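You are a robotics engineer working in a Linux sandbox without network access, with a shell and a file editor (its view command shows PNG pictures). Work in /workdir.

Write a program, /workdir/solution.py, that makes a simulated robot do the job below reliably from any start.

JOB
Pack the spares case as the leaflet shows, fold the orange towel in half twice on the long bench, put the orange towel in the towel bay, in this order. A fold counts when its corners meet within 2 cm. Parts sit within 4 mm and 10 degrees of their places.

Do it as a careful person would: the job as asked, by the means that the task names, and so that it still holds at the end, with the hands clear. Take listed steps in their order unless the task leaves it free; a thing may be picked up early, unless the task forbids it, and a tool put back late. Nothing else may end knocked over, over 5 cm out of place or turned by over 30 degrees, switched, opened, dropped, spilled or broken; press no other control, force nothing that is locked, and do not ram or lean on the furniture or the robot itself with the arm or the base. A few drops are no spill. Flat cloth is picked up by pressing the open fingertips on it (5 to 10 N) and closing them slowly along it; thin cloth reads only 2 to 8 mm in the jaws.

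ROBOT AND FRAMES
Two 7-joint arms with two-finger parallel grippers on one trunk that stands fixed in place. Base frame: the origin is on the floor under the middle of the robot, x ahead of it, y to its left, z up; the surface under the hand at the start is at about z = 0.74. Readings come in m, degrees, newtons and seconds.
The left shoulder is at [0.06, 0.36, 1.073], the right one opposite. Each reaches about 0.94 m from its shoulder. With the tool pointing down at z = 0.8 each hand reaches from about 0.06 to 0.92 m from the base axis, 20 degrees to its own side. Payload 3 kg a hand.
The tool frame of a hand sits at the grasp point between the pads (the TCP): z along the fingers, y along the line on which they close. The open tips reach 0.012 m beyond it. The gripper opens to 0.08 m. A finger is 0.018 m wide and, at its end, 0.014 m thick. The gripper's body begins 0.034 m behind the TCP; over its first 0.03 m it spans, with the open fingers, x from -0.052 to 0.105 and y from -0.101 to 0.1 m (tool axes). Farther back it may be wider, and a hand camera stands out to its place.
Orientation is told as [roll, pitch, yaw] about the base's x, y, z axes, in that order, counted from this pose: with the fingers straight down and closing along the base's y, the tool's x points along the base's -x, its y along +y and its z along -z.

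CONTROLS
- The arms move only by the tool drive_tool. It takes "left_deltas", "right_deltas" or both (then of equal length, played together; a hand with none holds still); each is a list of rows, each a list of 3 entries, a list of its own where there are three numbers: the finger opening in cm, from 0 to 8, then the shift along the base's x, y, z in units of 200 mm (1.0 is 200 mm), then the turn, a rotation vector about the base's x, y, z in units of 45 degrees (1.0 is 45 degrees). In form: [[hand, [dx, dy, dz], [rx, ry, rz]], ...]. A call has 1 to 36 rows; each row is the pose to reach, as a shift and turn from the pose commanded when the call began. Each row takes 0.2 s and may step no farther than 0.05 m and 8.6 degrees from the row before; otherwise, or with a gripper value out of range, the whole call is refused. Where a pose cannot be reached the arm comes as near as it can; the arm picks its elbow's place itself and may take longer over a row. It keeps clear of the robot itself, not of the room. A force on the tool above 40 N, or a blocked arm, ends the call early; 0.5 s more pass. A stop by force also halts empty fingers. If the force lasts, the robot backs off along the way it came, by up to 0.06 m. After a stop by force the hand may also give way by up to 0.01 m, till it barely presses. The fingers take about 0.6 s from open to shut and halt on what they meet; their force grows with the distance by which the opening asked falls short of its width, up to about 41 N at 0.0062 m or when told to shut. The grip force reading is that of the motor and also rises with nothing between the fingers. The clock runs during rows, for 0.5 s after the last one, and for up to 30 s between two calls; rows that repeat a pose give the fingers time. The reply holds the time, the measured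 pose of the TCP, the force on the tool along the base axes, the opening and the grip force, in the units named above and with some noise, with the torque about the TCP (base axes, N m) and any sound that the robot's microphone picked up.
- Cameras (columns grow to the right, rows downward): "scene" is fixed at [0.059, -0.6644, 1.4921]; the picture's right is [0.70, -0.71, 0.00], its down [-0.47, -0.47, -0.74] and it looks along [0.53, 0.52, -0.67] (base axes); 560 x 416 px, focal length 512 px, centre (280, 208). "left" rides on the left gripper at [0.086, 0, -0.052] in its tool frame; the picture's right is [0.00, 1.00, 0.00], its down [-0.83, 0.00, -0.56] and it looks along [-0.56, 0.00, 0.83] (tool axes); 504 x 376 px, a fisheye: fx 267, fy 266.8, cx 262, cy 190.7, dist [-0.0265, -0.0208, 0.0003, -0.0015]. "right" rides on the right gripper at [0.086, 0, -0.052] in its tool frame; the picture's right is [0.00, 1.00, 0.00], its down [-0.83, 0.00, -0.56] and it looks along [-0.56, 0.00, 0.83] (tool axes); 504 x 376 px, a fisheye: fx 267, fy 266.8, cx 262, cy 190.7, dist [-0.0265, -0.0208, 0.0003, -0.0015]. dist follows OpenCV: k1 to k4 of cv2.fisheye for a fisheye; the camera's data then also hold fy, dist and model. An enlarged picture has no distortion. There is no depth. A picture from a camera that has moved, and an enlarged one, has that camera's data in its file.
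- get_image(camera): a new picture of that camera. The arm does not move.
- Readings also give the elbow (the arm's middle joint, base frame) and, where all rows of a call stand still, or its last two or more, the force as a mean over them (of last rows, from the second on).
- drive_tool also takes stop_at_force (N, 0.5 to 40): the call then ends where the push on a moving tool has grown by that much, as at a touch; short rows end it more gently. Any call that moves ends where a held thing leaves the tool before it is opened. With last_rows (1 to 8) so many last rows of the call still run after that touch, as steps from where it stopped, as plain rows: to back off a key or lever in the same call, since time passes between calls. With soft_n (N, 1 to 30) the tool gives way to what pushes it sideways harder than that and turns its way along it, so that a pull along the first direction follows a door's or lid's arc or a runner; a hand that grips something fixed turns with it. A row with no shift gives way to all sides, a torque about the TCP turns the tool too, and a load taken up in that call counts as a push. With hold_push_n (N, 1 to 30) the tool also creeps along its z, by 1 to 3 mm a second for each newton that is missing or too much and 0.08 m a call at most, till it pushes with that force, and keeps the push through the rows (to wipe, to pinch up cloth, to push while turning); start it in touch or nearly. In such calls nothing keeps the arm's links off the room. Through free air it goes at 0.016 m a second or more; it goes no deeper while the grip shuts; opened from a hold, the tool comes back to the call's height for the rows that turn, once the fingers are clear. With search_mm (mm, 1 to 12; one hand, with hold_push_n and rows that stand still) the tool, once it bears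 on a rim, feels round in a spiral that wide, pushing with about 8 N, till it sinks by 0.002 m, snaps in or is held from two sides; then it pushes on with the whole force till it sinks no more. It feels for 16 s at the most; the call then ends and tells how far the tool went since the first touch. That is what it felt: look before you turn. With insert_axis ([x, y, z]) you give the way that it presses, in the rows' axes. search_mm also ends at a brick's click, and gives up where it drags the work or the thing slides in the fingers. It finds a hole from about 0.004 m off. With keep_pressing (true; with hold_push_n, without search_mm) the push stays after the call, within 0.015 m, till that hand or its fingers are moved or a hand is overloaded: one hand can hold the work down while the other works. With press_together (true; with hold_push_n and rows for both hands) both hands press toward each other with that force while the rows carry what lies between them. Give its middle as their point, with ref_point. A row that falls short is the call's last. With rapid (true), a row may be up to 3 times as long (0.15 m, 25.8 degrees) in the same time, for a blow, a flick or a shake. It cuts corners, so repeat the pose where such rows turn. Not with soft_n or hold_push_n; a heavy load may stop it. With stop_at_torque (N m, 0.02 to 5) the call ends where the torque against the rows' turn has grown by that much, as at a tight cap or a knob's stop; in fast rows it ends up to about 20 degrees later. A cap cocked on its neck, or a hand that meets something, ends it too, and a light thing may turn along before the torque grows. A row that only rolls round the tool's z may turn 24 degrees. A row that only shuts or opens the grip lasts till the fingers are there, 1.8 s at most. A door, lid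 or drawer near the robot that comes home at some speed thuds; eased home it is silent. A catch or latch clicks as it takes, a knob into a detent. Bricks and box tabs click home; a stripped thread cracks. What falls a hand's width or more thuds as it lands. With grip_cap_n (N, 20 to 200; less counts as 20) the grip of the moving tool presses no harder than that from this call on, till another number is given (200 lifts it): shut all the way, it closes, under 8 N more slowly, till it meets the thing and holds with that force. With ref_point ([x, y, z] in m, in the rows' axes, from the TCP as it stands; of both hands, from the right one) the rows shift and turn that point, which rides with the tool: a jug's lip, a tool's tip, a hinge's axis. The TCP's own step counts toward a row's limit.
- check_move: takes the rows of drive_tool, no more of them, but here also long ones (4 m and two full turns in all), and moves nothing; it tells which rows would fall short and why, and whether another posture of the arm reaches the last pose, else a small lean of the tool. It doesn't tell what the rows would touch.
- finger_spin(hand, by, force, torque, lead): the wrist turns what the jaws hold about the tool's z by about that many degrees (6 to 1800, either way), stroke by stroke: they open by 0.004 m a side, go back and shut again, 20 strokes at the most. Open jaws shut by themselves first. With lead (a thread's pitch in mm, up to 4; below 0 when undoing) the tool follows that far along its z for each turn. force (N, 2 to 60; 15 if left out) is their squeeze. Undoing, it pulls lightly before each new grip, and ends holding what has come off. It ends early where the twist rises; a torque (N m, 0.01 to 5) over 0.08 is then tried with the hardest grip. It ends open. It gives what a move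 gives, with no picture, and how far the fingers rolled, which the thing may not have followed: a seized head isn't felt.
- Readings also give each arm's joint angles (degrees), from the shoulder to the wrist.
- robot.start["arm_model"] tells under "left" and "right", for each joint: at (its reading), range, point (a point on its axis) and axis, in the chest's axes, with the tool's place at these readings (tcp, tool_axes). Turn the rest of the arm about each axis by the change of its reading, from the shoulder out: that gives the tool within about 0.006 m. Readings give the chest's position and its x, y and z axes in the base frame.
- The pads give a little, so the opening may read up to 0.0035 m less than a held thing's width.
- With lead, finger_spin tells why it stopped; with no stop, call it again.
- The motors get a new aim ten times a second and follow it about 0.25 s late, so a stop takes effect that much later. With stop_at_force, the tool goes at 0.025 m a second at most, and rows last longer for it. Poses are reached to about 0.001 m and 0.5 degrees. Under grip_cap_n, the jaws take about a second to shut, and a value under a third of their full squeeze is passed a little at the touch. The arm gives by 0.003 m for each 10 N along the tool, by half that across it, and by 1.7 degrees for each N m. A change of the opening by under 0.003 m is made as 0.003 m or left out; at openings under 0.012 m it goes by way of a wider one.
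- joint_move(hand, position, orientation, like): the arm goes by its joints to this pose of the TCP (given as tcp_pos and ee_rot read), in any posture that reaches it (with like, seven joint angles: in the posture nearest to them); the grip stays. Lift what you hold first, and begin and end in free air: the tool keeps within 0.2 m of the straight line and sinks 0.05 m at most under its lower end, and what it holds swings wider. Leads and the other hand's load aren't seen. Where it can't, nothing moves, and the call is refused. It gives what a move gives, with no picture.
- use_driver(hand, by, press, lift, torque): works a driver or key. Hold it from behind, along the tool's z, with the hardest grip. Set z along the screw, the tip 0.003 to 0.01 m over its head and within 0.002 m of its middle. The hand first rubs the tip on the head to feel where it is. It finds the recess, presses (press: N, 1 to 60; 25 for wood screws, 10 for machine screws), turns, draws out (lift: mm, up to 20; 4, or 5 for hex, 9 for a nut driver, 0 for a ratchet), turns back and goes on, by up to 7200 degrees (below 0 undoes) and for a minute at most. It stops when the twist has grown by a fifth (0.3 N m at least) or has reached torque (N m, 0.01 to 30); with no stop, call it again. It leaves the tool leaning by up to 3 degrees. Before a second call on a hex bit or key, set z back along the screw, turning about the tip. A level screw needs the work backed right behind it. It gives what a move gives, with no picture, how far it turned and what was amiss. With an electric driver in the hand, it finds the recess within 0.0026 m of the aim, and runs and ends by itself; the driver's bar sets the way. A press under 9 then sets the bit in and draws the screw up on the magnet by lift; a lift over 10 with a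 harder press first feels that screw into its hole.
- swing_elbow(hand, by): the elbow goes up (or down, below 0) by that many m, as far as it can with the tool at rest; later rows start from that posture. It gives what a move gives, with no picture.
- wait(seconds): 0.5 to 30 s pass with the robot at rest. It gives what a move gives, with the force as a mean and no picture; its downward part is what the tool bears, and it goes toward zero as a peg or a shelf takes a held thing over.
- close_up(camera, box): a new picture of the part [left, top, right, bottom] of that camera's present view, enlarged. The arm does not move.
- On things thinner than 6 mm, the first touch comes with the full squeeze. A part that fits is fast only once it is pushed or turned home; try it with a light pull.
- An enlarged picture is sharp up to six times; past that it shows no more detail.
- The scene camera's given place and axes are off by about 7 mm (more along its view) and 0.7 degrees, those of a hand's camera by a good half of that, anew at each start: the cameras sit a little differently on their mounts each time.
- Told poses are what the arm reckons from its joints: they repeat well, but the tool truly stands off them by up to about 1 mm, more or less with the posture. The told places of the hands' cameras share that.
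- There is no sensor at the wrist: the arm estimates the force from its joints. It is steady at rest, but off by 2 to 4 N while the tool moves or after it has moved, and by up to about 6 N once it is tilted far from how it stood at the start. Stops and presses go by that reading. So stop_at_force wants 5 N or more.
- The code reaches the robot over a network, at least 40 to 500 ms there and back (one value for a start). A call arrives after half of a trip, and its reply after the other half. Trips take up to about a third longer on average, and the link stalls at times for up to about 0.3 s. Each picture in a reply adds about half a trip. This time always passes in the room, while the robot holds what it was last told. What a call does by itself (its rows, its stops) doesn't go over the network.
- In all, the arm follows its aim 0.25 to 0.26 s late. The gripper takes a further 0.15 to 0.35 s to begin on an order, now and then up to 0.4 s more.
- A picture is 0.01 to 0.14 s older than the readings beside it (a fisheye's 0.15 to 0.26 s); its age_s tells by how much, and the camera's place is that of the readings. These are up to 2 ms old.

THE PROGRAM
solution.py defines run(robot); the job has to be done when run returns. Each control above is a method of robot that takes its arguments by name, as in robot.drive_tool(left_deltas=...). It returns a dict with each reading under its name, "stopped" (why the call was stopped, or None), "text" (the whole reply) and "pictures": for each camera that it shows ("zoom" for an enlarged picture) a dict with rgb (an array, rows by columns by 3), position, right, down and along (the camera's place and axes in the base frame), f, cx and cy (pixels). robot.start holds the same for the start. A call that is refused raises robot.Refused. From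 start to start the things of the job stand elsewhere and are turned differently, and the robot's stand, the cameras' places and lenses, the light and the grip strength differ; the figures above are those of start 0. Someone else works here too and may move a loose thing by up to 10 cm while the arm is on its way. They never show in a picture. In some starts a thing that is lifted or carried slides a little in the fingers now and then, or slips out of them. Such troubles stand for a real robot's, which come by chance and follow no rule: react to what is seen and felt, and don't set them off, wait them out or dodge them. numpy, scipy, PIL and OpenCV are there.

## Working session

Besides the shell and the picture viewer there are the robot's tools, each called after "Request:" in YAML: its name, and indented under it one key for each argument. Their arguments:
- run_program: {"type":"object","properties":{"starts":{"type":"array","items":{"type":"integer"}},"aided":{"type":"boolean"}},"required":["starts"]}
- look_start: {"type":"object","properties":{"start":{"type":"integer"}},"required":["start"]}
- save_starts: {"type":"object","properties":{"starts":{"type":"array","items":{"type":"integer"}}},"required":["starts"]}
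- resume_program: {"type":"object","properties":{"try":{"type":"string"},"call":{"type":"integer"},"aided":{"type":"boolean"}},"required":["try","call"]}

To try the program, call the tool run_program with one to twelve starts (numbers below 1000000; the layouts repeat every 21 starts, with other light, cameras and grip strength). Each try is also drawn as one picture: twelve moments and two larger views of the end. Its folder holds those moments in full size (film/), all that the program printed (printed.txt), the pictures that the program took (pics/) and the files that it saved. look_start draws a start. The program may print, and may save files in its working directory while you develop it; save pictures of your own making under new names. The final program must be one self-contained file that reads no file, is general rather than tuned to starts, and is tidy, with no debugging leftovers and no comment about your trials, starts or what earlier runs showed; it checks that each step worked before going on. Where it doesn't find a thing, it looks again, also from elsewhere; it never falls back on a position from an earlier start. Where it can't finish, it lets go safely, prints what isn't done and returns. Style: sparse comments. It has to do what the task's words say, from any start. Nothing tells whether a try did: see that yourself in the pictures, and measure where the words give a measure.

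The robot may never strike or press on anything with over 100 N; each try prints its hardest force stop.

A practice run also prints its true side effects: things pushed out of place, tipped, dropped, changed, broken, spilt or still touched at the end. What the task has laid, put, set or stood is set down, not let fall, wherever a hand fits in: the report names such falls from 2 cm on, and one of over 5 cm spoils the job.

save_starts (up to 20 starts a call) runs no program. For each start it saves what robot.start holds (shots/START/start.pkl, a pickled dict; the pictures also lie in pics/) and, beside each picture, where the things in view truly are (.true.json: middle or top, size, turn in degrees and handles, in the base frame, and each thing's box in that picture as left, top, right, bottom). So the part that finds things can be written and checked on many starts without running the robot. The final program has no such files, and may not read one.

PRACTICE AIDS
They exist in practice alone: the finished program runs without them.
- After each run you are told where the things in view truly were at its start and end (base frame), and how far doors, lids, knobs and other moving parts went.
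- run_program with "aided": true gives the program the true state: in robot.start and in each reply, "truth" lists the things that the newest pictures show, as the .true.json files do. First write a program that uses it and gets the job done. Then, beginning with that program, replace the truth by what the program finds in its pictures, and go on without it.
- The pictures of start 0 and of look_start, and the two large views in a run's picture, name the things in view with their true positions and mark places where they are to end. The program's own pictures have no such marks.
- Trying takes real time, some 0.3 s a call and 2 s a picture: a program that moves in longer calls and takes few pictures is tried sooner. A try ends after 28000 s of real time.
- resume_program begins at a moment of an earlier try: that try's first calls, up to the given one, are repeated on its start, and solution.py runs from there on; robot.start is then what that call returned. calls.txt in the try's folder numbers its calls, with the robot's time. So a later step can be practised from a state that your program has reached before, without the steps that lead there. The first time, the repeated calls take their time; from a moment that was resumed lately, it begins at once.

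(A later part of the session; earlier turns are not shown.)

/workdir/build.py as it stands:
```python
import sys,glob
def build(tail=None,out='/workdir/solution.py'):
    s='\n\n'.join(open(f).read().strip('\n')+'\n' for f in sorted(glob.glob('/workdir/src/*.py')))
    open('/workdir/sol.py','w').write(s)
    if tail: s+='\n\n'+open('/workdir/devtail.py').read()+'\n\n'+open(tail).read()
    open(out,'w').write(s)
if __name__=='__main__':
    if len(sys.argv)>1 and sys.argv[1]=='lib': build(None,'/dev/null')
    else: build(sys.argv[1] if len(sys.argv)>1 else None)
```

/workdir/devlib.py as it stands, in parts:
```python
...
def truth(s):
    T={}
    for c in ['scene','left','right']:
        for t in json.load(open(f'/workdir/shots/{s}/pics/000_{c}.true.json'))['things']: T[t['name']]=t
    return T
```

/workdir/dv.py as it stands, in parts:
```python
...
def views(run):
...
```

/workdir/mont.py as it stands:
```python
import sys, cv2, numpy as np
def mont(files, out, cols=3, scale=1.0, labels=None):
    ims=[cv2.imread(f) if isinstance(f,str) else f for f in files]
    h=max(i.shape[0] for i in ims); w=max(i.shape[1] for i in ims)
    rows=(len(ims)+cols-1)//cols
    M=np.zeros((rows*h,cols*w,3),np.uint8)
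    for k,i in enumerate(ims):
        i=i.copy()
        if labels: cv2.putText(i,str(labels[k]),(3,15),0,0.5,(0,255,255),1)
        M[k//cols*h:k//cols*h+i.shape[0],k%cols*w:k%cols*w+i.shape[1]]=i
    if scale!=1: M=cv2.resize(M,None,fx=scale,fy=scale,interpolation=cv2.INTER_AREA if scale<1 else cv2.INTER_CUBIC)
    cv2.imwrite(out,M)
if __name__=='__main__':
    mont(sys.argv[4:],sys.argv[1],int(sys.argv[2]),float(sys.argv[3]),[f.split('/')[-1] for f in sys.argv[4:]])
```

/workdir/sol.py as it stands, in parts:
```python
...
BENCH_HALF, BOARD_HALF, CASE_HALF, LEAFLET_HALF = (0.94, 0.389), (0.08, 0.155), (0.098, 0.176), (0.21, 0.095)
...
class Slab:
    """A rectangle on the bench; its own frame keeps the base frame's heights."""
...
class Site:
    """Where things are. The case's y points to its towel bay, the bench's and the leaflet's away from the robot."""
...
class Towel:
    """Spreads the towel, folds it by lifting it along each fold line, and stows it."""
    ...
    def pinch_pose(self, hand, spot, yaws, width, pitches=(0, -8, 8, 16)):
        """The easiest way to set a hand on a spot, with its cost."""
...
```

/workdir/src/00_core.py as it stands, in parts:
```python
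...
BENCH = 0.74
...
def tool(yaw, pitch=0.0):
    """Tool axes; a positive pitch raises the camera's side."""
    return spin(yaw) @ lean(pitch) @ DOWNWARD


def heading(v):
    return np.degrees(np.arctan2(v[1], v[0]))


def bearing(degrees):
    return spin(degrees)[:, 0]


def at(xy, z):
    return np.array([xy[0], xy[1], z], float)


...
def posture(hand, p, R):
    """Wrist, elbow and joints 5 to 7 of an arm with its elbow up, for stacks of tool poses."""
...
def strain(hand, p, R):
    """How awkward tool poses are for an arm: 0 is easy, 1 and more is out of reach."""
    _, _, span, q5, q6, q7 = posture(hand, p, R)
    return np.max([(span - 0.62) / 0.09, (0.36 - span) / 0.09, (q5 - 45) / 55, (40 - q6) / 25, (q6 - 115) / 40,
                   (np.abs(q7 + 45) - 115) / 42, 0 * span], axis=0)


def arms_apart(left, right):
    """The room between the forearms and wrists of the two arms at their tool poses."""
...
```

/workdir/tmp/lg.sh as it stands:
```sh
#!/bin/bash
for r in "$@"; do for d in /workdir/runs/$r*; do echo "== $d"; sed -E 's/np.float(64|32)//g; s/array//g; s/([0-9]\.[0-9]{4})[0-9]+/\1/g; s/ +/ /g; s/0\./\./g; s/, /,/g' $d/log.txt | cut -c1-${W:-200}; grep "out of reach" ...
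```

```bash
cd /workdir; cat src/10_edges.py src/15_calibrate.py src/20_shapes.py; cat tmp/casefit.py
```

```text
# ---------------------------------------------------------------- fitting outlines to edges

def find_edges(view, image, pixels, normals, reach, signed):
    """For outline points: how far along its normal the nearest strong edge lies (px), and how clear it is (0 to 1)."""
    step = max(reach / 8, 0.7)
    offsets = np.arange(-9, 10) * step
    sideways = normals[:, ::-1] * [1, -1]
    spots = pixels[:, None] + offsets[:, None] * normals[:, None]
    profile = sum(view.sample(image, spots + k * step * sideways[:, None]) for k in (-1, 0, 1)) / 3
    change = profile[:, 2:] - profile[:, :-2]
    if signed:
        strength = np.maximum(change, 0)
    else:
        strength = norm(change) / (0.12 + 0.5 * (profile[:, 2:] + profile[:, :-2]).mean(-1))
    strength = strength * view.sees(spots)[:, 1:-1]
    rank = strength ** 0.7 * np.exp(-0.5 * (offsets[1:-1] / (7 * step)) ** 2)
    peak = (strength[:, 1:-1] >= strength[:, :-2]) & (strength[:, 1:-1] >= strength[:, 2:])
    best = (rank[:, 1:-1] * peak).argmax(1) + 1
    rows = np.arange(len(best))
    before, top, after = (strength[rows, best + k] for k in (-1, 0, 1))
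    shift = np.clip(0.5 * (before - after) / np.minimum(before - 2 * top + after, -1e-6), -0.5, 0.5)
    clear = np.clip((top - 0.02) / (0.06 if signed else 0.16), 0, 1) * peak[rows, best - 1]
    return offsets[best + 1] + shift * step, clear


def snap(x, views, outline, project, reaches, prior, feature=None):
    """Refine parameters until a model's outline lies on the pictures' edges.

    outline(x, view) gives model points and their tangents, project(x, view, points) their pixels, and prior(x)
    residuals in standard deviations. Reaches are in m. Also returns, per view, the share of the outline
    that found its edge and the number of points in sight.
    """
    x = np.array(x, float)
    support = []
    for reach in reaches:
        matches = []
        for view in views:
            points, tangents, distance = outline(x, view)
            pixels = project(x, view, points)
            seen = view.sees(pixels, 4) if len(pixels) else np.zeros(0, bool)
            if seen.sum() < 4:
                continue
            points, pixels = points[seen], pixels[seen]
            normals = unit(project(x, view, points + 1e-4 * tangents[seen]) - pixels)[:, ::-1] * [1, -1]
            scale = view.focal[0] / distance
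            image = feature(view) if feature else view.colour()
            gap, clear = find_edges(view, image, pixels, normals, reach * scale, feature is not None)
            matches.append((view, points, normals, np.sum(pixels * normals, 1) + gap, clear,
                            max(reach * scale / 3, 1.0), max(0.0007 * scale, 1.3)))
        if not matches:
            return x, []

        def residuals(x):
            return np.concatenate([(np.sum(project(x, view, points) * normals, 1) - goal) / soft
                                   for view, points, normals, goal, _, soft, _ in matches])

        clear = np.concatenate([match[4] for match in matches])
        for _ in range(3):
            r, p = residuals(x), prior(x)
            steps = np.eye(len(x)) * 1e-5
            J = np.array([residuals(x + e) - r for e in steps]).T / 1e-5
            P = np.array([prior(x + e) - p for e in steps]).T / 1e-5
            w = 0.3 * clear / (1 + r ** 2) ** 1.5
            x -= np.linalg.solve(J.T @ (J * w[:, None]) + P.T @ P + 1e-3 * np.eye(len(x)), J.T @ (w * r) + P.T @ p)
        support = [(np.mean(clear * (np.abs(np.sum(project(x, view, points) * normals, 1) - goal) < near)), len(goal))
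                   for view, points, normals, goal, clear, _, near in matches]
    return x, support


def mean_support(support):
    return sum(share * count for share, count in support) / max(sum(count for _, count in support), 1)


def rounded_box(half_x, half_y, radius, spacing):
    """Points and tangents, anticlockwise, round a rectangle with rounded corners."""
    points, tangents = [], []
    for k, corner in enumerate(np.array([[1, 1], [-1, 1], [-1, -1], [1, -1]]) * [half_x - radius, half_y - radius]):
        count = max(int(1.57 * radius / spacing), 2)
        t = (k + (np.arange(count) + 0.5) / count) * np.pi / 2
        points += list(corner + radius * np.c_[np.cos(t), np.sin(t)])
        tangents += list(np.c_[-np.sin(t), np.cos(t)])
        out, along = bearing(90 * k + 90)[:2], bearing(90 * k + 180)[:2]
        length = 2 * ((half_y if k % 2 else half_x) - radius)
        count = int(length / spacing)
        points += [corner + radius * out + along * length * (i + 0.5) / count for i in range(count)]
        tangents += [along] * count
    return np.pad(points, ((0, 0), (0, 1))), np.pad(tangents, ((0, 0), (0, 1)))
# ---------------------------------------------------------------- calibrating the hand cameras on the fingers

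# Straight edges of a finger as its camera sees them: two ends each, in mm, y outward from the pad's face.
FINGER_EDGES = np.array([
    [[7.35, 2.0, 10.4], [7.4, 13.0, 10.45]],
    [[-8.7, 2.0, -5.7], [-8.75, 9.0, -5.8]],
    [[8.35, 9.4, -4.5], [8.3, 9.4, 7.0]],
    [[8.55, 14.45, -4.5], [8.55, 14.35, 7.0]],
    [[-7.35, 8.05, -5.8], [7.65, 8.25, -5.75]],
    [[8.9, 16.5, -7.5], [10.0, 24.55, -21.3]],
    [[-9.3, 10.55, -7.75], [-10.3, 19.45, -22.5]],
]) / 1000


def finger_outline(view):
    p, R = view.tool
    t = np.linspace(0, 1, 10)[:, None]
    start, run = FINGER_EDGES[:, :1], np.diff(FINGER_EDGES, axis=1)
    points = (start + t * run).reshape(-1, 3) + [0, view.opening / 2, 0]
    tangents = np.repeat(unit(run[:, 0]), len(t), axis=0)
    return np.r_[points, points * [1, -1, 1]] @ R.T + p, np.r_[tangents, tangents * [1, -1, 1]] @ R.T


def fit_mount(views):
    """The error of a camera's told place and axes, and how well the fingers bear it out."""
    shifts = np.array(list(itertools.product(np.arange(-0.012, 0.0121, 0.0012), repeat=3)))
    score = np.zeros(len(shifts))
    for view in views:
        view.remount(np.zeros(6))
        points, tangents = (a[::3] for a in finger_outline(view))
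        normals = unit(view.project(points + 1e-4 * tangents) - view.project(points))[:, ::-1] * [1, -1]
        soft = cv2.GaussianBlur(view.colour(), (0, 0), 2.0)
        pixels = view.project(points - (shifts @ view.axes.T)[:, None])
        a, b = view.sample(soft, pixels + 3 * normals), view.sample(soft, pixels - 3 * normals)
        score += np.minimum(norm(a - b) / (0.12 + 0.5 * (a + b).mean(-1)), 0.6).mean(1)

    def project(x, view, points):
        view.remount(x)
        return view.project(points)

    mount, support = snap(np.r_[shifts[score.argmax()], 0, 0, 0], views,
                          lambda x, view: (*finger_outline(view), 0.105), project,
                          [0.002, 0.0015, 0.001, 0.0007], lambda x: np.r_[x[:3] / 0.004, x[3:] / 0.004])
    return mount, mean_support(support)
# ---------------------------------------------------------------- the parts

class Shape:
    """A part turned from a profile of (height, radius, stretch along x, material up to the next row), in mm."""

    def __init__(self, name, pocket, key, profile):
        self.name = name
        self.pocket = np.array(pocket) / 1000
        self.key = key
        self.materials = [row[3] for row in profile[:-1]]
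        self.z, self.r, self.stretch = np.array([row[:3] for row in profile], float).T / 1000
        self.height = self.z.max()
        self.z -= self.height / 2
        self.radius = (self.r + self.stretch).max()
        self.round = not self.stretch.any()
        self.rings = np.array([self.ring(i, np.radians(np.arange(7.5, 360, 15))) for i in range(len(self.z))])
        self.levels = np.linspace(-self.height / 2, self.height / 2, 140)
        rising = self.z + 1e-9 * np.arange(len(self.z))
        self.widths = [np.interp(self.levels.clip(rising[0] + 1e-5, rising[-1] - 1e-5), rising, w)
                       for w in (self.r, self.stretch)]
        self.skin = np.concatenate([self.level_ring(z) for z in np.linspace(-0.5, 0.5, int(self.height / 0.006) + 2)
                                    * self.height] + [self.rings[self.r.argmax(), ::2], [[0, 0, self.height / 2]]])

    def ring(self, i, t):
        c = np.cos(t)
        return np.c_[np.sign(c) * self.stretch[i] + self.r[i] * c, self.r[i] * np.sin(t), np.full(len(t), self.z[i])]

    def width_at(self, z):
        return [np.interp(z, self.levels, w) for w in self.widths]

    def level_ring(self, z):
        r, stretch = self.width_at(z)
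        t = np.radians(np.arange(15, 360, 30))
        return np.c_[np.sign(np.cos(t)) * stretch + r * np.cos(t), r * np.sin(t), np.full(len(t), z)]

    def holds(self, points, margin=0.0):
        r, stretch = self.width_at(points[..., 2])
        off = np.hypot(np.maximum(np.abs(points[..., 0]) - stretch, 0), points[..., 1])
        return (np.abs(points[..., 2]) < self.height / 2 + margin) & (off < r + margin)

    def facing(self, i, t, eye):
        """Positive where the band above row i faces the eye."""
        dz, dr, ds = (w[i + 1] - w[i] for w in (self.z, self.r, self.stretch))
        normals = np.c_[np.cos(t) * dz, np.sin(t) * dz, -dr - np.abs(np.cos(t)) * ds]
        return np.sum(unit(normals) * unit(eye - self.ring(i, t)), 1)

    def outline(self, eye):
        """Points and tangents of the edges that show from an eye, all in the part's own frame."""
        points, tangents = [], []
        fine = np.radians(np.arange(1.0, 362, 2))
        for i, material in enumerate(self.materials):
            if material == "lug":
                break
            length = self.z[i + 1] - self.z[i]
            if length > 0.002:
                front = self.facing(i, fine, eye) > 0
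                t = fine[:-1][front[1:] != front[:-1]] + np.radians(1)
                count = int(length / 0.0015)
                for a, b in zip(self.ring(i, t), self.ring(i + 1, t)):
                    points.append(a + (b - a) * (np.arange(count)[:, None] + 0.5) / count)
                    tangents.append(np.tile(unit(b - a), (count, 1)))
        for i in range(1, len(self.materials)):
            below, above = self.materials[i - 1:i + 1]
            if below == "lug":
                break
            count = int(np.pi * self.r[i] / 0.003) * 4
            t = (np.arange(count) + 0.5) * 2 * np.pi / count
            ring, along = self.ring(i, t), np.c_[-np.sin(t), np.cos(t), 0 * t]
            if self.stretch[i]:
                side = np.tile(np.linspace(-0.9, 0.9, 10) * self.stretch[i], 2)
                t = np.r_[t, np.repeat([np.pi / 2, -np.pi / 2], 10)]
                ring = np.r_[ring, np.c_[side, self.r[i] * np.sin(t[count:]), np.full(20, self.z[i])]]
                along = np.r_[along, np.tile([1.0, 0, 0], (20, 1))]
            lower, upper = self.facing(i - 1, t, eye) > 0, self.facing(i, t, eye) > 0
            shown = (lower != upper) | (lower & (below != above) & (above != "lug"))
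            points.append(ring[shown])
            tangents.append(along[shown])
        points, tangents = np.concatenate(points), np.concatenate(tangents)
        ray = points[:, None] + unit(eye - points)[:, None] * np.arange(0.001, 0.06, 0.0015)[:, None]
        free = ~self.holds(ray, -0.0003).any(1)
        return points[free], tangents[free]

    def paint(self, canvas, rings, eye_level, values):
        """Fill the bands' values into a picture, far ones first, given the rings' pixels."""
        rings = np.int32(np.clip(rings, -2000, 2000) * 16)
        middle = (self.z[1:] + self.z[:-1]) / 2
        widening = np.diff(self.r) > 0
        order = np.where(middle < eye_level, 1, -1) * np.arange(len(middle)) * 1e-6 - np.abs(middle - eye_level)
        for i in np.argsort(order):
            flat = self.z[i] == self.z[i + 1]
            if self.materials[i] != "lug" and not (flat and widening[i] == (middle[i] < eye_level)):
                cv2.fillConvexPoly(canvas, cv2.convexHull(rings[i:i + 2].reshape(-1, 2)), values[i], shift=4)


def turned(*rows):
    return [(z, r, 0, material) for z, r, material in rows]


# The leaflet's steps 2 to 4, with each part's pocket in the case's frame (x, y, half width; mm).
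STEPS = [[
    Shape("line spool", (60, -41, 22.2), "blue", turned(
        (0, 0, "hole"), (0, 9, "blue"), (0, 20.5, "blue"), (3, 20.5, "blue"), (3, 17.5, "white"), (23, 17.5, "blue"),
        (23, 20.5, "blue"), (26, 20.5, "blue"), (26, 9, "hole"), (26, 0, None))),
    Shape("seal pot", (0, -41, 17), "orange", turned(
        (0, 0, "white"), (0, 15, "white"), (30.5, 15, "orange"), (30.5, 15.5, "orange"), (40, 15.5, "orange"),
        (40, 0, None))),
    Shape("grease pot", (-62, -41, 21), "green", turned(
        (0, 0, "white"), (0, 19, "white"), (22.5, 19, "green"), (22.5, 19.5, "green"), (32, 19.5, "green"),
        (32, 0, None))),
], [
    Shape("mouthpiece", (-58, -97, 9.5), "pink", [
        (0, 0, 6.5, "hole"), (0, 5, 6.5, "pink"), (0, 7.5, 6.5, "pink"), (20, 7.5, 6.5, "pink"),
        (28, 11.5, 13, "pink"), (30, 11.5, 13, "lug"), (30, 3, 18, "lug"), (39, 3, 18, "lug"), (39, 0, 18, None)]),
    Shape("marker beacon", (62, -97, 12.5), "red", turned(
        (0, 0, "black"), (0, 11, "black"), (38, 11, "steel"), (44, 11, "steel"), (44, 10, "red"), (54, 9.5, "red"),
        (61, 5.5, "red"), (62, 0, None))),
    Shape("defog bottle", (6, -97, 15.3), "teal", turned(
        (0, 0, "teal"), (0, 12, "teal"), (1.5, 13.5, "teal"), (48, 13.5, "teal"), (55, 7, "white"), (55, 8, "white"),
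        (69, 8, "white"), (69, 0, None))),
], [
    Shape("valve insert", (25, -145, 12.6), "brass", turned(
        (0, 0, "hole"), (0, 5, "brass"), (0, 11, "brass"), (24, 11, "brass"), (24, 8.8, "black"), (24, 6.3, "brass"),
        (24, 4.2, "hole"), (24, 0, None))),
    Shape("valve stopper", (-25, -145, 12.6), "black", turned(
        (0, 0, "black"), (0, 10.5, "black"), (15, 10.5, "black"), (15, 14.3, "black"), (30, 14.3, "black"),
        (30, 0, None))),
    Shape("inflator nipple", (68, -145, 9.2), "steel", turned(
        (0, 0, "steel"), (0, 5, "steel"), (9, 5, "steel"), (9, 7.7, "steel"), (28, 7.7, "steel"), (28, 4.4, "steel"),
        (43, 4.4, "steel"), (43, 0, None))),
    Shape("torch battery", (-68, -145, 10.5), "purple", turned(
        (0, 0, "hole"), (0, 6, "purple"), (0, 9, "purple"), (64.5, 9, "purple"), (64.5, 5.5, "hole"),
        (64.5, 0, None))),
]]
SHAPES = [shape for step in STEPS for shape in step]


class Part:
    """A shape at a pose: its middle and its axes."""

    def __init__(self, shape, centre, axes):
        self.shape, self.centre, self.axes = shape, np.array(centre, float), axes
        self.axis = axes[:, 2]
        self.support = 0.0

    def world(self, points):
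        return points @ self.axes.T + self.centre

    def local(self, points):
        return (points - self.centre) @ self.axes

    def skin(self):
        return self.world(self.shape.skin)

    def bottom(self):
        return self.world(self.shape.rings)[..., 2].min()

    def tilt(self):
        return angle(self.axis, UP)

    def moved(self, x):
        return Part(self.shape, self.centre + x[:3], turn(x[3:6]) @ self.axes)

    def carried(self, source, target):
        """The part after the frame that holds it has gone from one pose to another."""
        change = target[1] @ source[1].T
        return Part(self.shape, target[0] + change @ (self.centre - source[0]), change @ self.axes)


def snap_part(part, views, reaches, prior=None):
    """Fit a part to the edges in views; prior(part) gives further residuals."""
    def outline(x, view):
        return *part.shape.outline(part.moved(x).local(view.eye)), norm(view.eye - part.centre)

    def held_back(x):
        return np.r_[x[:3] / 0.02, x[3:] / 0.5, prior(part.moved(x)) if prior else []]

    x, support = snap(np.zeros(6), views, outline, lambda x, view, points: view.project(part.moved(x).world(points)),
                      reaches, held_back)
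    found = part.moved(x)
    found.support = mean_support(support)
    return found
import sys; sys.path.insert(0,'/workdir')
from dv import *; from sol import *
np.set_printoptions(precision=4,suppress=True,linewidth=200)
def yellow(v):
    c=v.colour(); return np.ascontiguousarray(c[...,:2].mean(-1)-c[...,2])
# geometry: pockets (x,y,r)*10, mouth hy, foam z, floor z, inner hx, inner y0, divider y, rim z
G=np.array([[-.065,-.042,.021],[-.002,-.042,.017],[.058,-.042,.0225],[-.059,-.098,.016],[.004,-.098,.0153],[.061,-.098,.0128],[-.069,-.146,.0108],[-.026,-.146,.0125],[.024,-.146,.0127],[.067,-.146,.0096]]).ravel()
G=np.r_[G,.0095,.757,.745,.093,-.171,-.010,.770]
def hide(v):
    p,R=v.tool; m=np.zeros(v.shape,np.uint8)
    for lo,hi in hand_boxes(v.opening)[:5]:
        uv=v.project(box_corners(lo-.004,hi+.004)@R.T+p); cv2.fillConvexPoly(m,cv2.convexHull(np.int32(uv.clip(-9e3,9e3))),1)
    v.hidden=m>0
def geom(g):
    P=[];T=[];K=[]
    for i in range(10):
        x,y,r=g[3*i:3*i+3]; r0=G0[3*i+2]
        p,t=rounded_box(r0,G0[30],.003,.002) if i==3 else rounded_box(r0,r0,r0,.002)
        p=p*[r/r0,g[30]/G0[30] if i==3 else r/r0,1]+[x,y,0]
        for k,z in enumerate((g[31],g[32])): P.append(p+[0,0,z]); T.append(t); K+=[(i,k)]*len(p)
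    p,t=rounded_box(.093,.0805,.008,.004); ok=(np.abs(t).max(1)>.999); p,t=p[ok],t[ok]
    p=p*[g[33]/.093,(g[35]-g[34])/.161,1]+[0,(g[35]+g[34])/2,0]
    for k,z in ((1,g[31]),(0,g[36])): P.append(p+[0,0,z]); T.append(-t); K+=[(10,k)]*len(p)
    return np.vstack(P),np.vstack(T),np.array(K)
G0=G.copy()
S=(4,1,12,10,6,15); D={}
for s in S:
    V=views(f'/workdir/runs/010_start{s}'); c=V[8].truth['yellow spares case']; vs=[V[k] for k in (8,11,14,15)]
    for v in vs: hide(v)
    D[s]=dict(v=vs,x=np.r_[c['centre'][:2],np.radians(c['yaw']),np.zeros(6)],c=c)
def proj(x,v,pts):
    v.remount(x[3:9]); return v.project(pts@spin(np.degrees(x[2])).T+[x[0],x[1],0])
def vis(x,v,g):
    P,T,K=geom(g); v.remount(x[3:9]); eye=(v.eye-[x[0],x[1],0])@spin(np.degrees(x[2])); d=eye-P
    out=T[:,[1,0,2]]*[1,-1,0]; f=np.sum(unit(d*[1,1,0])*out,1)
    ok=np.where(K[:,0]==10,np.where(K[:,1]==0,f<-.1,f>.1),np.where(K[:,1]==0,f>0,f<0))
    for i in range(10):
        m=K[:,0]==i; dz=np.where(K[m,1]==0,g[32]-g[31],g[31]-g[32]); q=P[m]+d[m]*(dz/d[m,2])[:,None]-[g[3*i],g[3*i+1],0]
        ok[m]&=(norm(q[:,:2])<g[3*i+2]-.001) if i!=3 else (np.abs(q[:,:2])<[g[11]-.001,g[30]-.001]).all(1)
    q=P+d*((.77-P[:,2])/d[:,2])[:,None]; ok&=(K[:,0]==10)|((np.abs(q[:,0])<.091)&(q[:,1]<-.012)&(q[:,1]>-.169))
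    return ok,P,T
def prior(x): return np.r_[x[3:6]/.003,x[6:9]/.005]
for it in range(3):
  for s in S:
    d=D[s]
    def outl(x,v):
        ok,P,T=vis(x,v,G); return P[ok],T[ok],.35
    d['x'],sup=snap(d['x'],d['v'],outl,proj,[.008,.006,.004,.003,.002,.0015] if it==0 else [.002,.0015],prior,yellow)
    if it==2: print(s,d['x'][:2]-d['c']['centre'][:2],np.degrees(d['x'][2])-d['c']['yaw'],d['x'][3:6]*1000,np.degrees(d['x'][6:]),np.array(sup)[:,0])
  # joint
  allv=[]
  for k,s in enumerate(S):
    for v in D[s]['v']: v.k=k; allv.append(v)
  X=np.r_[G,np.concatenate([D[s]['x'] for s in S])]; n=len(G); cache={}
  def gm(g):
    key=g.tobytes()
    if key not in cache: cache[key]=geom(g)[0]
    return cache[key]
  def outl(X,v):
    ok,P,T=vis(X[n+9*v.k:][:9],v,X[:n]); return np.c_[np.nonzero(ok)[0],0*P[ok]],np.c_[np.zeros(ok.sum()),T[ok]],.35
  X,sup=snap(X,allv,outl,lambda X,v,p: proj(X[n+9*v.k:][:9],v,gm(X[:n])[p[:,0].astype(int)]+p[:,1:]),[.002],
     lambda X: np.r_[(X[:n]-G0)/.01,(X[32]-.745)/.0001,(X[34]+.171)/.00003,np.concatenate([prior(X[n+9*k:][:9]) for k in range(len(S))])],yellow)
  G=X[:n]
  for k,s in enumerate(S): D[s]['x']=X[n+9*k:][:9]
print(G[:30].reshape(10,3),G[30:])
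pickle.dump({s:D[s]['x'] for s in S},open('tmp/cal.pkl','wb'))
```

```bash
cd /workdir; python3 build.py lib; tmp/lg.sh 020 | grep -v spread_by | sed -E 's/look \[\[.*\]\] xy/look/' | tail -40; python3 -c "
from dv import *
V=views('020_start17'); print(V[-1].truth['orange towel'])"
```

```text
 rig.go({"right": [rig.over("right"),(eye - R @ LENS,R)]},grip=.08,rest=2)
 ~~~~~~^^^^^^^^^^^^^^^^^^^^^^^^^^^^^^^^^^^^^^^^^^^^^^^^^^^^^^^^^^^^^^^^^^^^^^^^
 File "solution.py",line 335,in go
 raise Trouble(f"a move was cut short ({stopped})")
<run_path>.Trouble: a move was cut short (out of reach)

[134] 441.7139
134 right: row 4 (row 4: the arm is stretched; short by 0.01 m and 1.0 degrees)']
== /workdir/runs/020_start7
[9] Traceback (most recent call last):
 File "solution.py",line 1155,in run
 q=tw.spread()
 File "solution.py",line 1082,in spread
 cloth = self.look()
 File "<string>",line 12,in g
 File "solution.py",line 895,in look
 rig.go({"right": [rig.over("right"),(eye - R @ LENS,R)]},grip=.08,rest=2)
 ~~~~~~^^^^^^^^^^^^^^^^^^^^^^^^^^^^^^^^^^^^^^^^^^^^^^^^^^^^^^^^^^^^^^^^^^^^^^^^
 File "solution.py",line 335,in go
 raise Trouble(f"a move was cut short ({stopped})")
<run_path>.Trouble: a move was cut short (out of reach)

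[9] 8.4966
9 right: row 4 (row 4: the arm is stretched; short by 0.022 m and 2.0 degrees)']
== /workdir/runs/020_start9
[9] Traceback (most recent call last):
 File "solution.py",line 1155,in run
 q=tw.spread()
 File "solution.py",line 1082,in spread
 cloth = self.look()
 File "<string>",line 12,in g
 File "solution.py",line 895,in look
 rig.go({"right": [rig.over("right"),(eye - R @ LENS,R)]},grip=.08,rest=2)
 ~~~~~~^^^^^^^^^^^^^^^^^^^^^^^^^^^^^^^^^^^^^^^^^^^^^^^^^^^^^^^^^^^^^^^^^^^^^^^^
 File "solution.py",line 335,in go
 raise Trouble(f"a move was cut short ({stopped})")
<run_path>.Trouble: a move was cut short (out of reach)

[9] 1.0164
9 right: row 4 (row 4: the arm is stretched; short by 0.006 m and 1.0 degrees)']
{'name': 'orange towel', 'centre': [0.628, -0.125, 0.744], 'corners': [[0.473, -0.019, 0.743], [0.528, -0.285, 0.744], [0.754, -0.233, 0.754], [0.733, 0.04, 0.743]], 'top_z': 0.764, 'own_corners': [[0.473, -0.019, 0.743], [0.733, 0.04, 0.743], [0.725, -0.227, 0.743], [0.528, -0.285, 0.744]], 'lies_open': 0.95}
```

```bash
cd /workdir; cat > tmp/f2.py <<'E'
import sys; sys.path.insert(0,'/workdir')
from dv import *; from sol import *; from devlib import truth
np.set_printoptions(precision=3,suppress=True,linewidth=200)
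def site_of(T):
    S=lambda n,half,k='centre': Slab(T[n][k],T[n]['yaw'],half) if n in T else None
    return Site(S('long bench',BENCH_HALF,'top'),S('spares board',BOARD_HALF),S('yellow spares case',CASE_HALF),S('spares leaflet',LEAFLET_HALF))
if __name__=='__main__':
  T=truth(17); site=site_of(T); tw=Towel(None,site,None)
  print(site.case.centre,site.case.yaw,site.board.centre,site.board.yaw)
  for c in ([.6,-.17],[.5,-.1],[.5,0],[.6,-.05],[.45,-.15]):
   for line in (45,60,75,90,105,120,135):
    a=at(c,BENCH)+.05*bearing(line); b=at(c,BENCH)-.05*bearing(line)
    out=[]
    for pitch in (-8,-15,-22):
      ps={h:tw.pinch_pose(h,s,[heading(w)],.05,(pitch,)) for h,s,w in (('left',a,b-a),('right',b,a-b))}
      out.append(np.round([ps['left'][1],ps['right'][1],arms_apart(ps['left'][0],ps['right'][0])],2))
    print(c,line,*out)
E
python3 tmp/f2.py; tmp/lg.sh 020_start17 | grep -n -B3 -A3 "fold" | cut -c1-250
```

```text
[ 0.527 -0.479  0.   ] -100.0 [0.505 0.14  0.   ] -90.0
[0.6, -0.17] 45 [0.7  1.22 0.03] [0.75 1.35 0.07] [0.81 1.28 0.09]
[0.6, -0.17] 60 [0.47 1.08 0.03] [0.46 1.12 0.07] [0.47 1.02 0.1 ]
[0.6, -0.17] 75 [0.26 0.91 0.03] [0.19 0.89 0.07] [0.15 0.75 0.1 ]
[0.6, -0.17] 90 [0.17 0.74 0.03] [0.39 0.64 0.07] [0.51 0.47 0.1 ]
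[0.6, -0.17] 105 [0.33 0.56 0.03] [0.65 0.4  0.07] [0.87 0.18 0.1 ]
[0.6, -0.17] 120 [0.43 0.39 0.03] [0.85 0.16 0.06] [1.19 0.   0.1 ]
[0.6, -0.17] 135 [0.47 0.23 0.01] [0.93 0.   0.05] [1.38 0.   0.09]
[0.5, -0.1] 45 [0.24 1.51 0.03] [0.09 1.41 0.02] [0.   1.52 0.05]
[0.5, -0.1] 60 [0.43 1.38 0.03] [0.37 1.35 0.06] [0.24 1.2  0.06]
[0.5, -0.1] 75 [0.62 1.23 0.03] [0.65 1.16 0.07] [0.57 0.98 0.07]
[0.5, -0.1] 90 [0.79 1.08 0.03] [0.91 0.96 0.07] [0.88 0.76 0.08]
[0.5, -0.1] 105 [0.94 0.91 0.03] [1.16 0.75 0.07] [1.19 0.53 0.09]
[0.5, -0.1] 120 [1.04 0.75 0.03] [1.39 0.54 0.06] [1.4  0.28 0.08]
[0.5, -0.1] 135 [1.07 0.6  0.02] [1.52 0.33 0.05] [1.17 0.04 0.09]
[0.5, 0] 45 [0.46 1.37 0.03] [0.25 1.37 0.07] [0.   1.41 0.1 ]
[0.5, 0] 60 [0.63 1.28 0.03] [0.49 1.42 0.07] [0.29 1.37 0.07]
[0.5, 0] 75 [0.81 1.14 0.03] [0.73 1.2  0.07] [0.57 1.1  0.07]
[0.5, 0] 90 [0.98 0.98 0.03] [0.97 0.97 0.07] [0.84 0.84 0.07]
[0.5, 0] 105 [1.14 0.81 0.03] [1.2  0.73 0.07] [1.1  0.57 0.07]
[0.5, 0] 120 [1.28 0.63 0.03] [1.42 0.49 0.07] [1.37 0.29 0.07]
[0.5, 0] 135 [1.37 0.46 0.03] [1.37 0.25 0.07] [1.41 0.   0.1 ]
[0.6, -0.05] 45 [0.   1.09 0.03] [0.05 1.41 0.07] [0.16 1.42 0.08]
[0.6, -0.05] 60 [0.11 0.99 0.03] [0.02 1.18 0.07] [0.   1.18 0.1 ]
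[0.6, -0.05] 75 [0.31 0.83 0.03] [0.31 0.93 0.07] [0.24 0.88 0.1 ]
[0.6, -0.05] 90 [0.5  0.66 0.03] [0.6  0.67 0.07] [0.59 0.57 0.1 ]
[0.6, -0.05] 105 [0.67 0.47 0.03] [0.88 0.4  0.07] [0.93 0.25 0.1 ]
[0.6, -0.05] 120 [0.8  0.29 0.03] [1.12 0.13 0.07] [1.25 0.   0.1 ]
[0.6, -0.05] 135 [0.87 0.11 0.03] [1.3  0.   0.06] [1.3  0.   0.09]
[0.45, -0.15] 45 [ 0.29  1.35 -0.  ] [0.19 1.5  0.01] [0.02 1.77 0.04]
[0.45, -0.15] 60 [0.49 1.45 0.03] [0.47 1.33 0.04] [0.36 1.34 0.06]
[0.45, -0.15] 75 [0.67 1.34 0.03] [0.74 1.17 0.05] [0.69 0.96 0.07]
[0.45, -0.15] 90 [0.83 1.22 0.03] [1.   1.02 0.06] [1.01 0.78 0.08]
[0.45, -0.15] 105 [0.96 1.09 0.03] [1.24 0.86 0.06] [1.31 0.6  0.09]
[0.45, -0.15] 120 [1.04 0.96 0.02] [1.45 0.7  0.05] [1.25 0.41 0.05]
[0.45, -0.15] 135 [1.04 0.83 0.01] [1.45 0.53 0.04] [1.25 0.21 0.09]
28-[89] quad [.2747 .2773 .2806 .2834] .0093 .0773 [.0043 .0058 .0088] [(.75),(.9),(.78),(.96)]
29-[95] pinch {'left': [.589,-.019,.758],'right': [.637,-.262,.758]} True [.0052,.0042]
30-[99] lay (([ .645,-.115,.74 ]),np.int64(135),1,(.2463),.135,.035) True
31:[99] fold True
32-[106] look [[.48,-.094,.748],[.482,-.083,.743],[.676,-.282,.743],[.675,-.285,.75]] xy [.0032 .0112 .2716 .273 .2779 .2794] .52
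33-[106] quad [.1503 .2887 .1417 .2905] .0067 .0422 [.011 .0155 .0305] [(.15),(.53),(.03),(.03)]
34:[106] fold False
35-[112] look [[.48,-.094,.748],[.482,-.083,.743],[.676,-.282,.743],[.675,-.285,.75]] xy [.0032 .0112 .2716 .273 .2779 .2794] .52
36-[112] quad [.1511 .2899 .1417 .2933] .0066 .0425 [.0097 .0112 .0217] [(.42),(.04),(.06),(.16)]
37-[118] look [[.48,-.094,.748],[.482,-.083,.743],[.676,-.282,.743],[.675,-.285,.75]] xy [.0032 .0112 .2716 .273 .2779 .2794] .52
```

```bash
cd /workdir; cat > tmp/f3.py <<'E'
from f2 import *
for hand,p,R in (('right',np.array([.5,-.05,.758]),tool(90,-8)),('left',np.array([.5,.05,.758]),tool(-90,-8)),('right',np.array([.637,-.262,.758]),tool(101,0))):
    print(posture(hand,p,R),strain(hand,p,R))
E
cd tmp; python3 f3.py; sed -n '90,96p' ../runs/020_start17/drive.txt | cut -c1-420 | head -3; grep "^9[0-5] " ../runs/020_start17/drive.txt | cut -c1-330
```

```text
(array([ 0.414, -0.098,  0.96 ]), array([ 0.251, -0.219,  1.297]), np.float64(0.45474222409919574), np.float64(24.78943654695479), np.float64(15.520237889949403), np.float64(-77.22739333553758)) 0.9791904844020238
(array([0.414, 0.098, 0.96 ]), array([0.251, 0.219, 1.297]), np.float64(0.45474222409919574), np.float64(24.78943654695479), np.float64(15.520237889949403), np.float64(-77.22739333553758)) 0.9791904844020238
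(array([ 0.55 , -0.277,  0.965]), array([ 0.313, -0.317,  1.275]), np.float64(0.5088562457079175), np.float64(0.00011478096828786667), np.float64(25.695480891567136), np.float64(-91.36064541145919)) 0.5721807643373146
120 303.9 [('l', 3, [0.5106, -0.0828, 0.7602], [0.1, -0.1, -45.6], [-1.0, -1.2, 1.9], 0.0402, 0.0, [29.7, 43.6, 14.8, 105.9, -19.1, 32.8, 11.1])] {'stop_at_force': 6} stopped in row 3 (left hand): the force on the tool changed by as much as was asked; the commanded pose now lies on the row's line, as far along as the tool got 
121 307.9 [('l', 14, [0.5121, -0.0828, 0.7593], [0.3, 0.0, -45.2], [-0.8, 0.9, 7.9], 0.004, 42.5, [30.0, 43.8, 14.5, 105.6, -19.1, 33.0, 11.5])] {'hold_push_n': 7}  
122 310.1 [('r', 3, [0.6905, -0.2549, 0.7605], [-0.1, 0.0, 136.5], [-1.4, 0.6, 2.8], 0.04, 0.1, [-14.0, 46.9, 24.3, 103.3, -30.3, 36.3, -108.2])] {'stop_at_force': 6} stopped in row 3 (right hand): the force on the tool changed by as much as was asked; the commanded pose now lies on the row's line, as far along as the tool got 
90 230.4 [('l', 16, [0.5885, -0.0188, 0.7787], [-0.1, -0.1, -78.7], [-1.1, -0.8, 0.1], 0.0402, 0.0, [19.6, 43.9, 16.8, 102.0, -19.3, 37.0, -31.1]), ('r', 16, [0.6371, -0.2621, 0.7786], [-0.1, -7.7, 101.6], [-0.6, -1.2, 0.3], 0.04, 0.0, [-14.9, 37.3, 22.4, 117.6, -11.9, 28.8, -87.7])] {}  
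91 232.4 [('l', 3, [0.589, -0.0191, 0.7567], [-0.1, -0.1, -78.7], [-1.3, -0.1, 4.1], 0.0402, 0.0, [20.3, 46.6, 15.9, 100.9, -20.0, 35.3, -30.7])] {'stop_at_force': 6} stopped in row 3 (left hand): the force on the tool changed by as much as was asked; the commanded pose now lies on the row's line, as far along as the tool got 
92 241.4 [('l', 14, [0.5898, -0.0183, 0.756], [0.3, -0.3, -78.7], [-0.2, -1.0, 6.9], 0.0052, 9.1, [20.3, 46.6, 15.8, 101.1, -20.2, 34.6, -30.6])] {'hold_push_n': 7}  
93 243.3 [('r', 3, [0.6377, -0.2619, 0.7576], [-0.1, -7.7, 101.6], [0.3, -0.6, 2.1], 0.04, 0.0, [-13.9, 40.1, 21.2, 116.5, -13.0, 27.0, -87.2])] {'stop_at_force': 6} stopped in row 3 (right hand): the force on the tool changed by as much as was asked; the commanded pose now lies on the row's line, as far along as the tool got 
94 252.2 [('r', 14, [0.6381, -0.2613, 0.7567], [-0.3, -7.8, 101.6], [-0.7, 0.0, 6.8], 0.0044, 10.6, [-14.0, 40.3, 21.3, 116.4, -13.0, 26.8, -87.3])] {'hold_push_n': 7}  
95 253.4 [('l', 3, [0.5897, -0.0183, 0.7811], [0.1, -0.2, -78.7], [0.6, -0.8, -0.8], 0.0052, 9.2, [19.6, 43.7, 16.8, 102.1, -19.3, 36.8, -31.1]), ('r', 3, [0.6369, -0.2615, 0.7786], [0.1, -8.2, 101.0], [-0.9, -1.1, -0.3], 0.0042, 10.1, [-15.5, 37.5, 23.0, 117.4, -11.5, 29.0, -87.6])] {}  
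```

```bash
cd /workdir; python3 -c "
import pickle
s=pickle.load(open('shots/0/start.pkl','rb'))
m=s['arm_model']
for h in ('left','right'):
    print(h); 
    for k,v in m[h].items(): print(k,v)
" | cut -c1-900; grep -h -o "\[[-0-9., ]*\])" runs/01[5-9]*/drive.txt runs/020*/drive.txt | tr -d '[])' | awk -F, 'NF==7{print $6+0, $5+0}' | sort -n | head -5
```

```text
left
at [13.06, 18.13, 5.44, 96.91, -1.78, 65.16, 18.88]
range [[-164.0, 164.0], [-99.0, 99.0], [-164.0, 164.0], [6.0, 174.0], [-164.0, 164.0], [-33.0, 179.0], [-209.0, 119.0]]
point [[0.06, 0.36, 0.0], [0.06, 0.36, 0.0], [0.1558, 0.3378, 0.3003], [0.2301, 0.3125, 0.2748], [0.593, 0.1903, 0.1875], [0.593, 0.1903, 0.1875], [0.6759, 0.1616, 0.0803]]
axis [[0.0, 0.0, -1.0], [0.226, 0.9741, 0.0], [-0.3031, 0.0703, -0.9504], [0.3127, 0.9494, -0.0295], [-0.8572, 0.2954, 0.4219], [0.3253, 0.9456, -0.0013], [0.0024, 0.0005, 1.0]]
slides [False, False, False, False, False, False, False]
tcp [0.6757, 0.1616, -0.0197]
tool_axes [[-1.0, 0.0017, 0.0024], [0.0017, 1.0, -0.0005], [-0.0024, -0.0005, -1.0]]
right
at [12.45, -9.3, 5.73, 133.92, 0.92, 55.42, 17.64]
range [[-164.0, 164.0], [-99.0, 99.0], [-164.0, 164.0], [6.0, 174.0], [-164.0, 164.0], [-33.0, 179.0], [-209.0, 119.0]]
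point [[0.06, -0.36, 0.0], [0.06, -0.36, 0.0], [0.0101, -0.371, 0.3118], [0.0874, -0.3455, 0.3251], [0.433, -0.2351, 0.1746], [0.433, -0.2351, 0.1746], [0.5168, -0.2088, 0.0675]]
axis [[0.0, 0.0, 1.0], [-0.2156, 0.9765, 0.0], [-0.1579, -0.0349, 0.9868], [-0.3108, 0.9503, -0.0162], [0.7846, 0.2469, -0.5687], [-0.3021, 0.9533, -0.0029], [-0.0004, -0.0032, -1.0]]
slides [False, False, False, False, False, False, False]
tcp [0.5168, -0.2091, -0.0325]
tool_axes [[-1.0, 0.0009, 0.0004], [0.0009, 1.0, -0.0032], [-0.0004, -0.0032, -1.0]]
-32.7 25.7
-32.6 -0.7
-24.9 49.2
-23.9 -10.6
-8 -19.8
```

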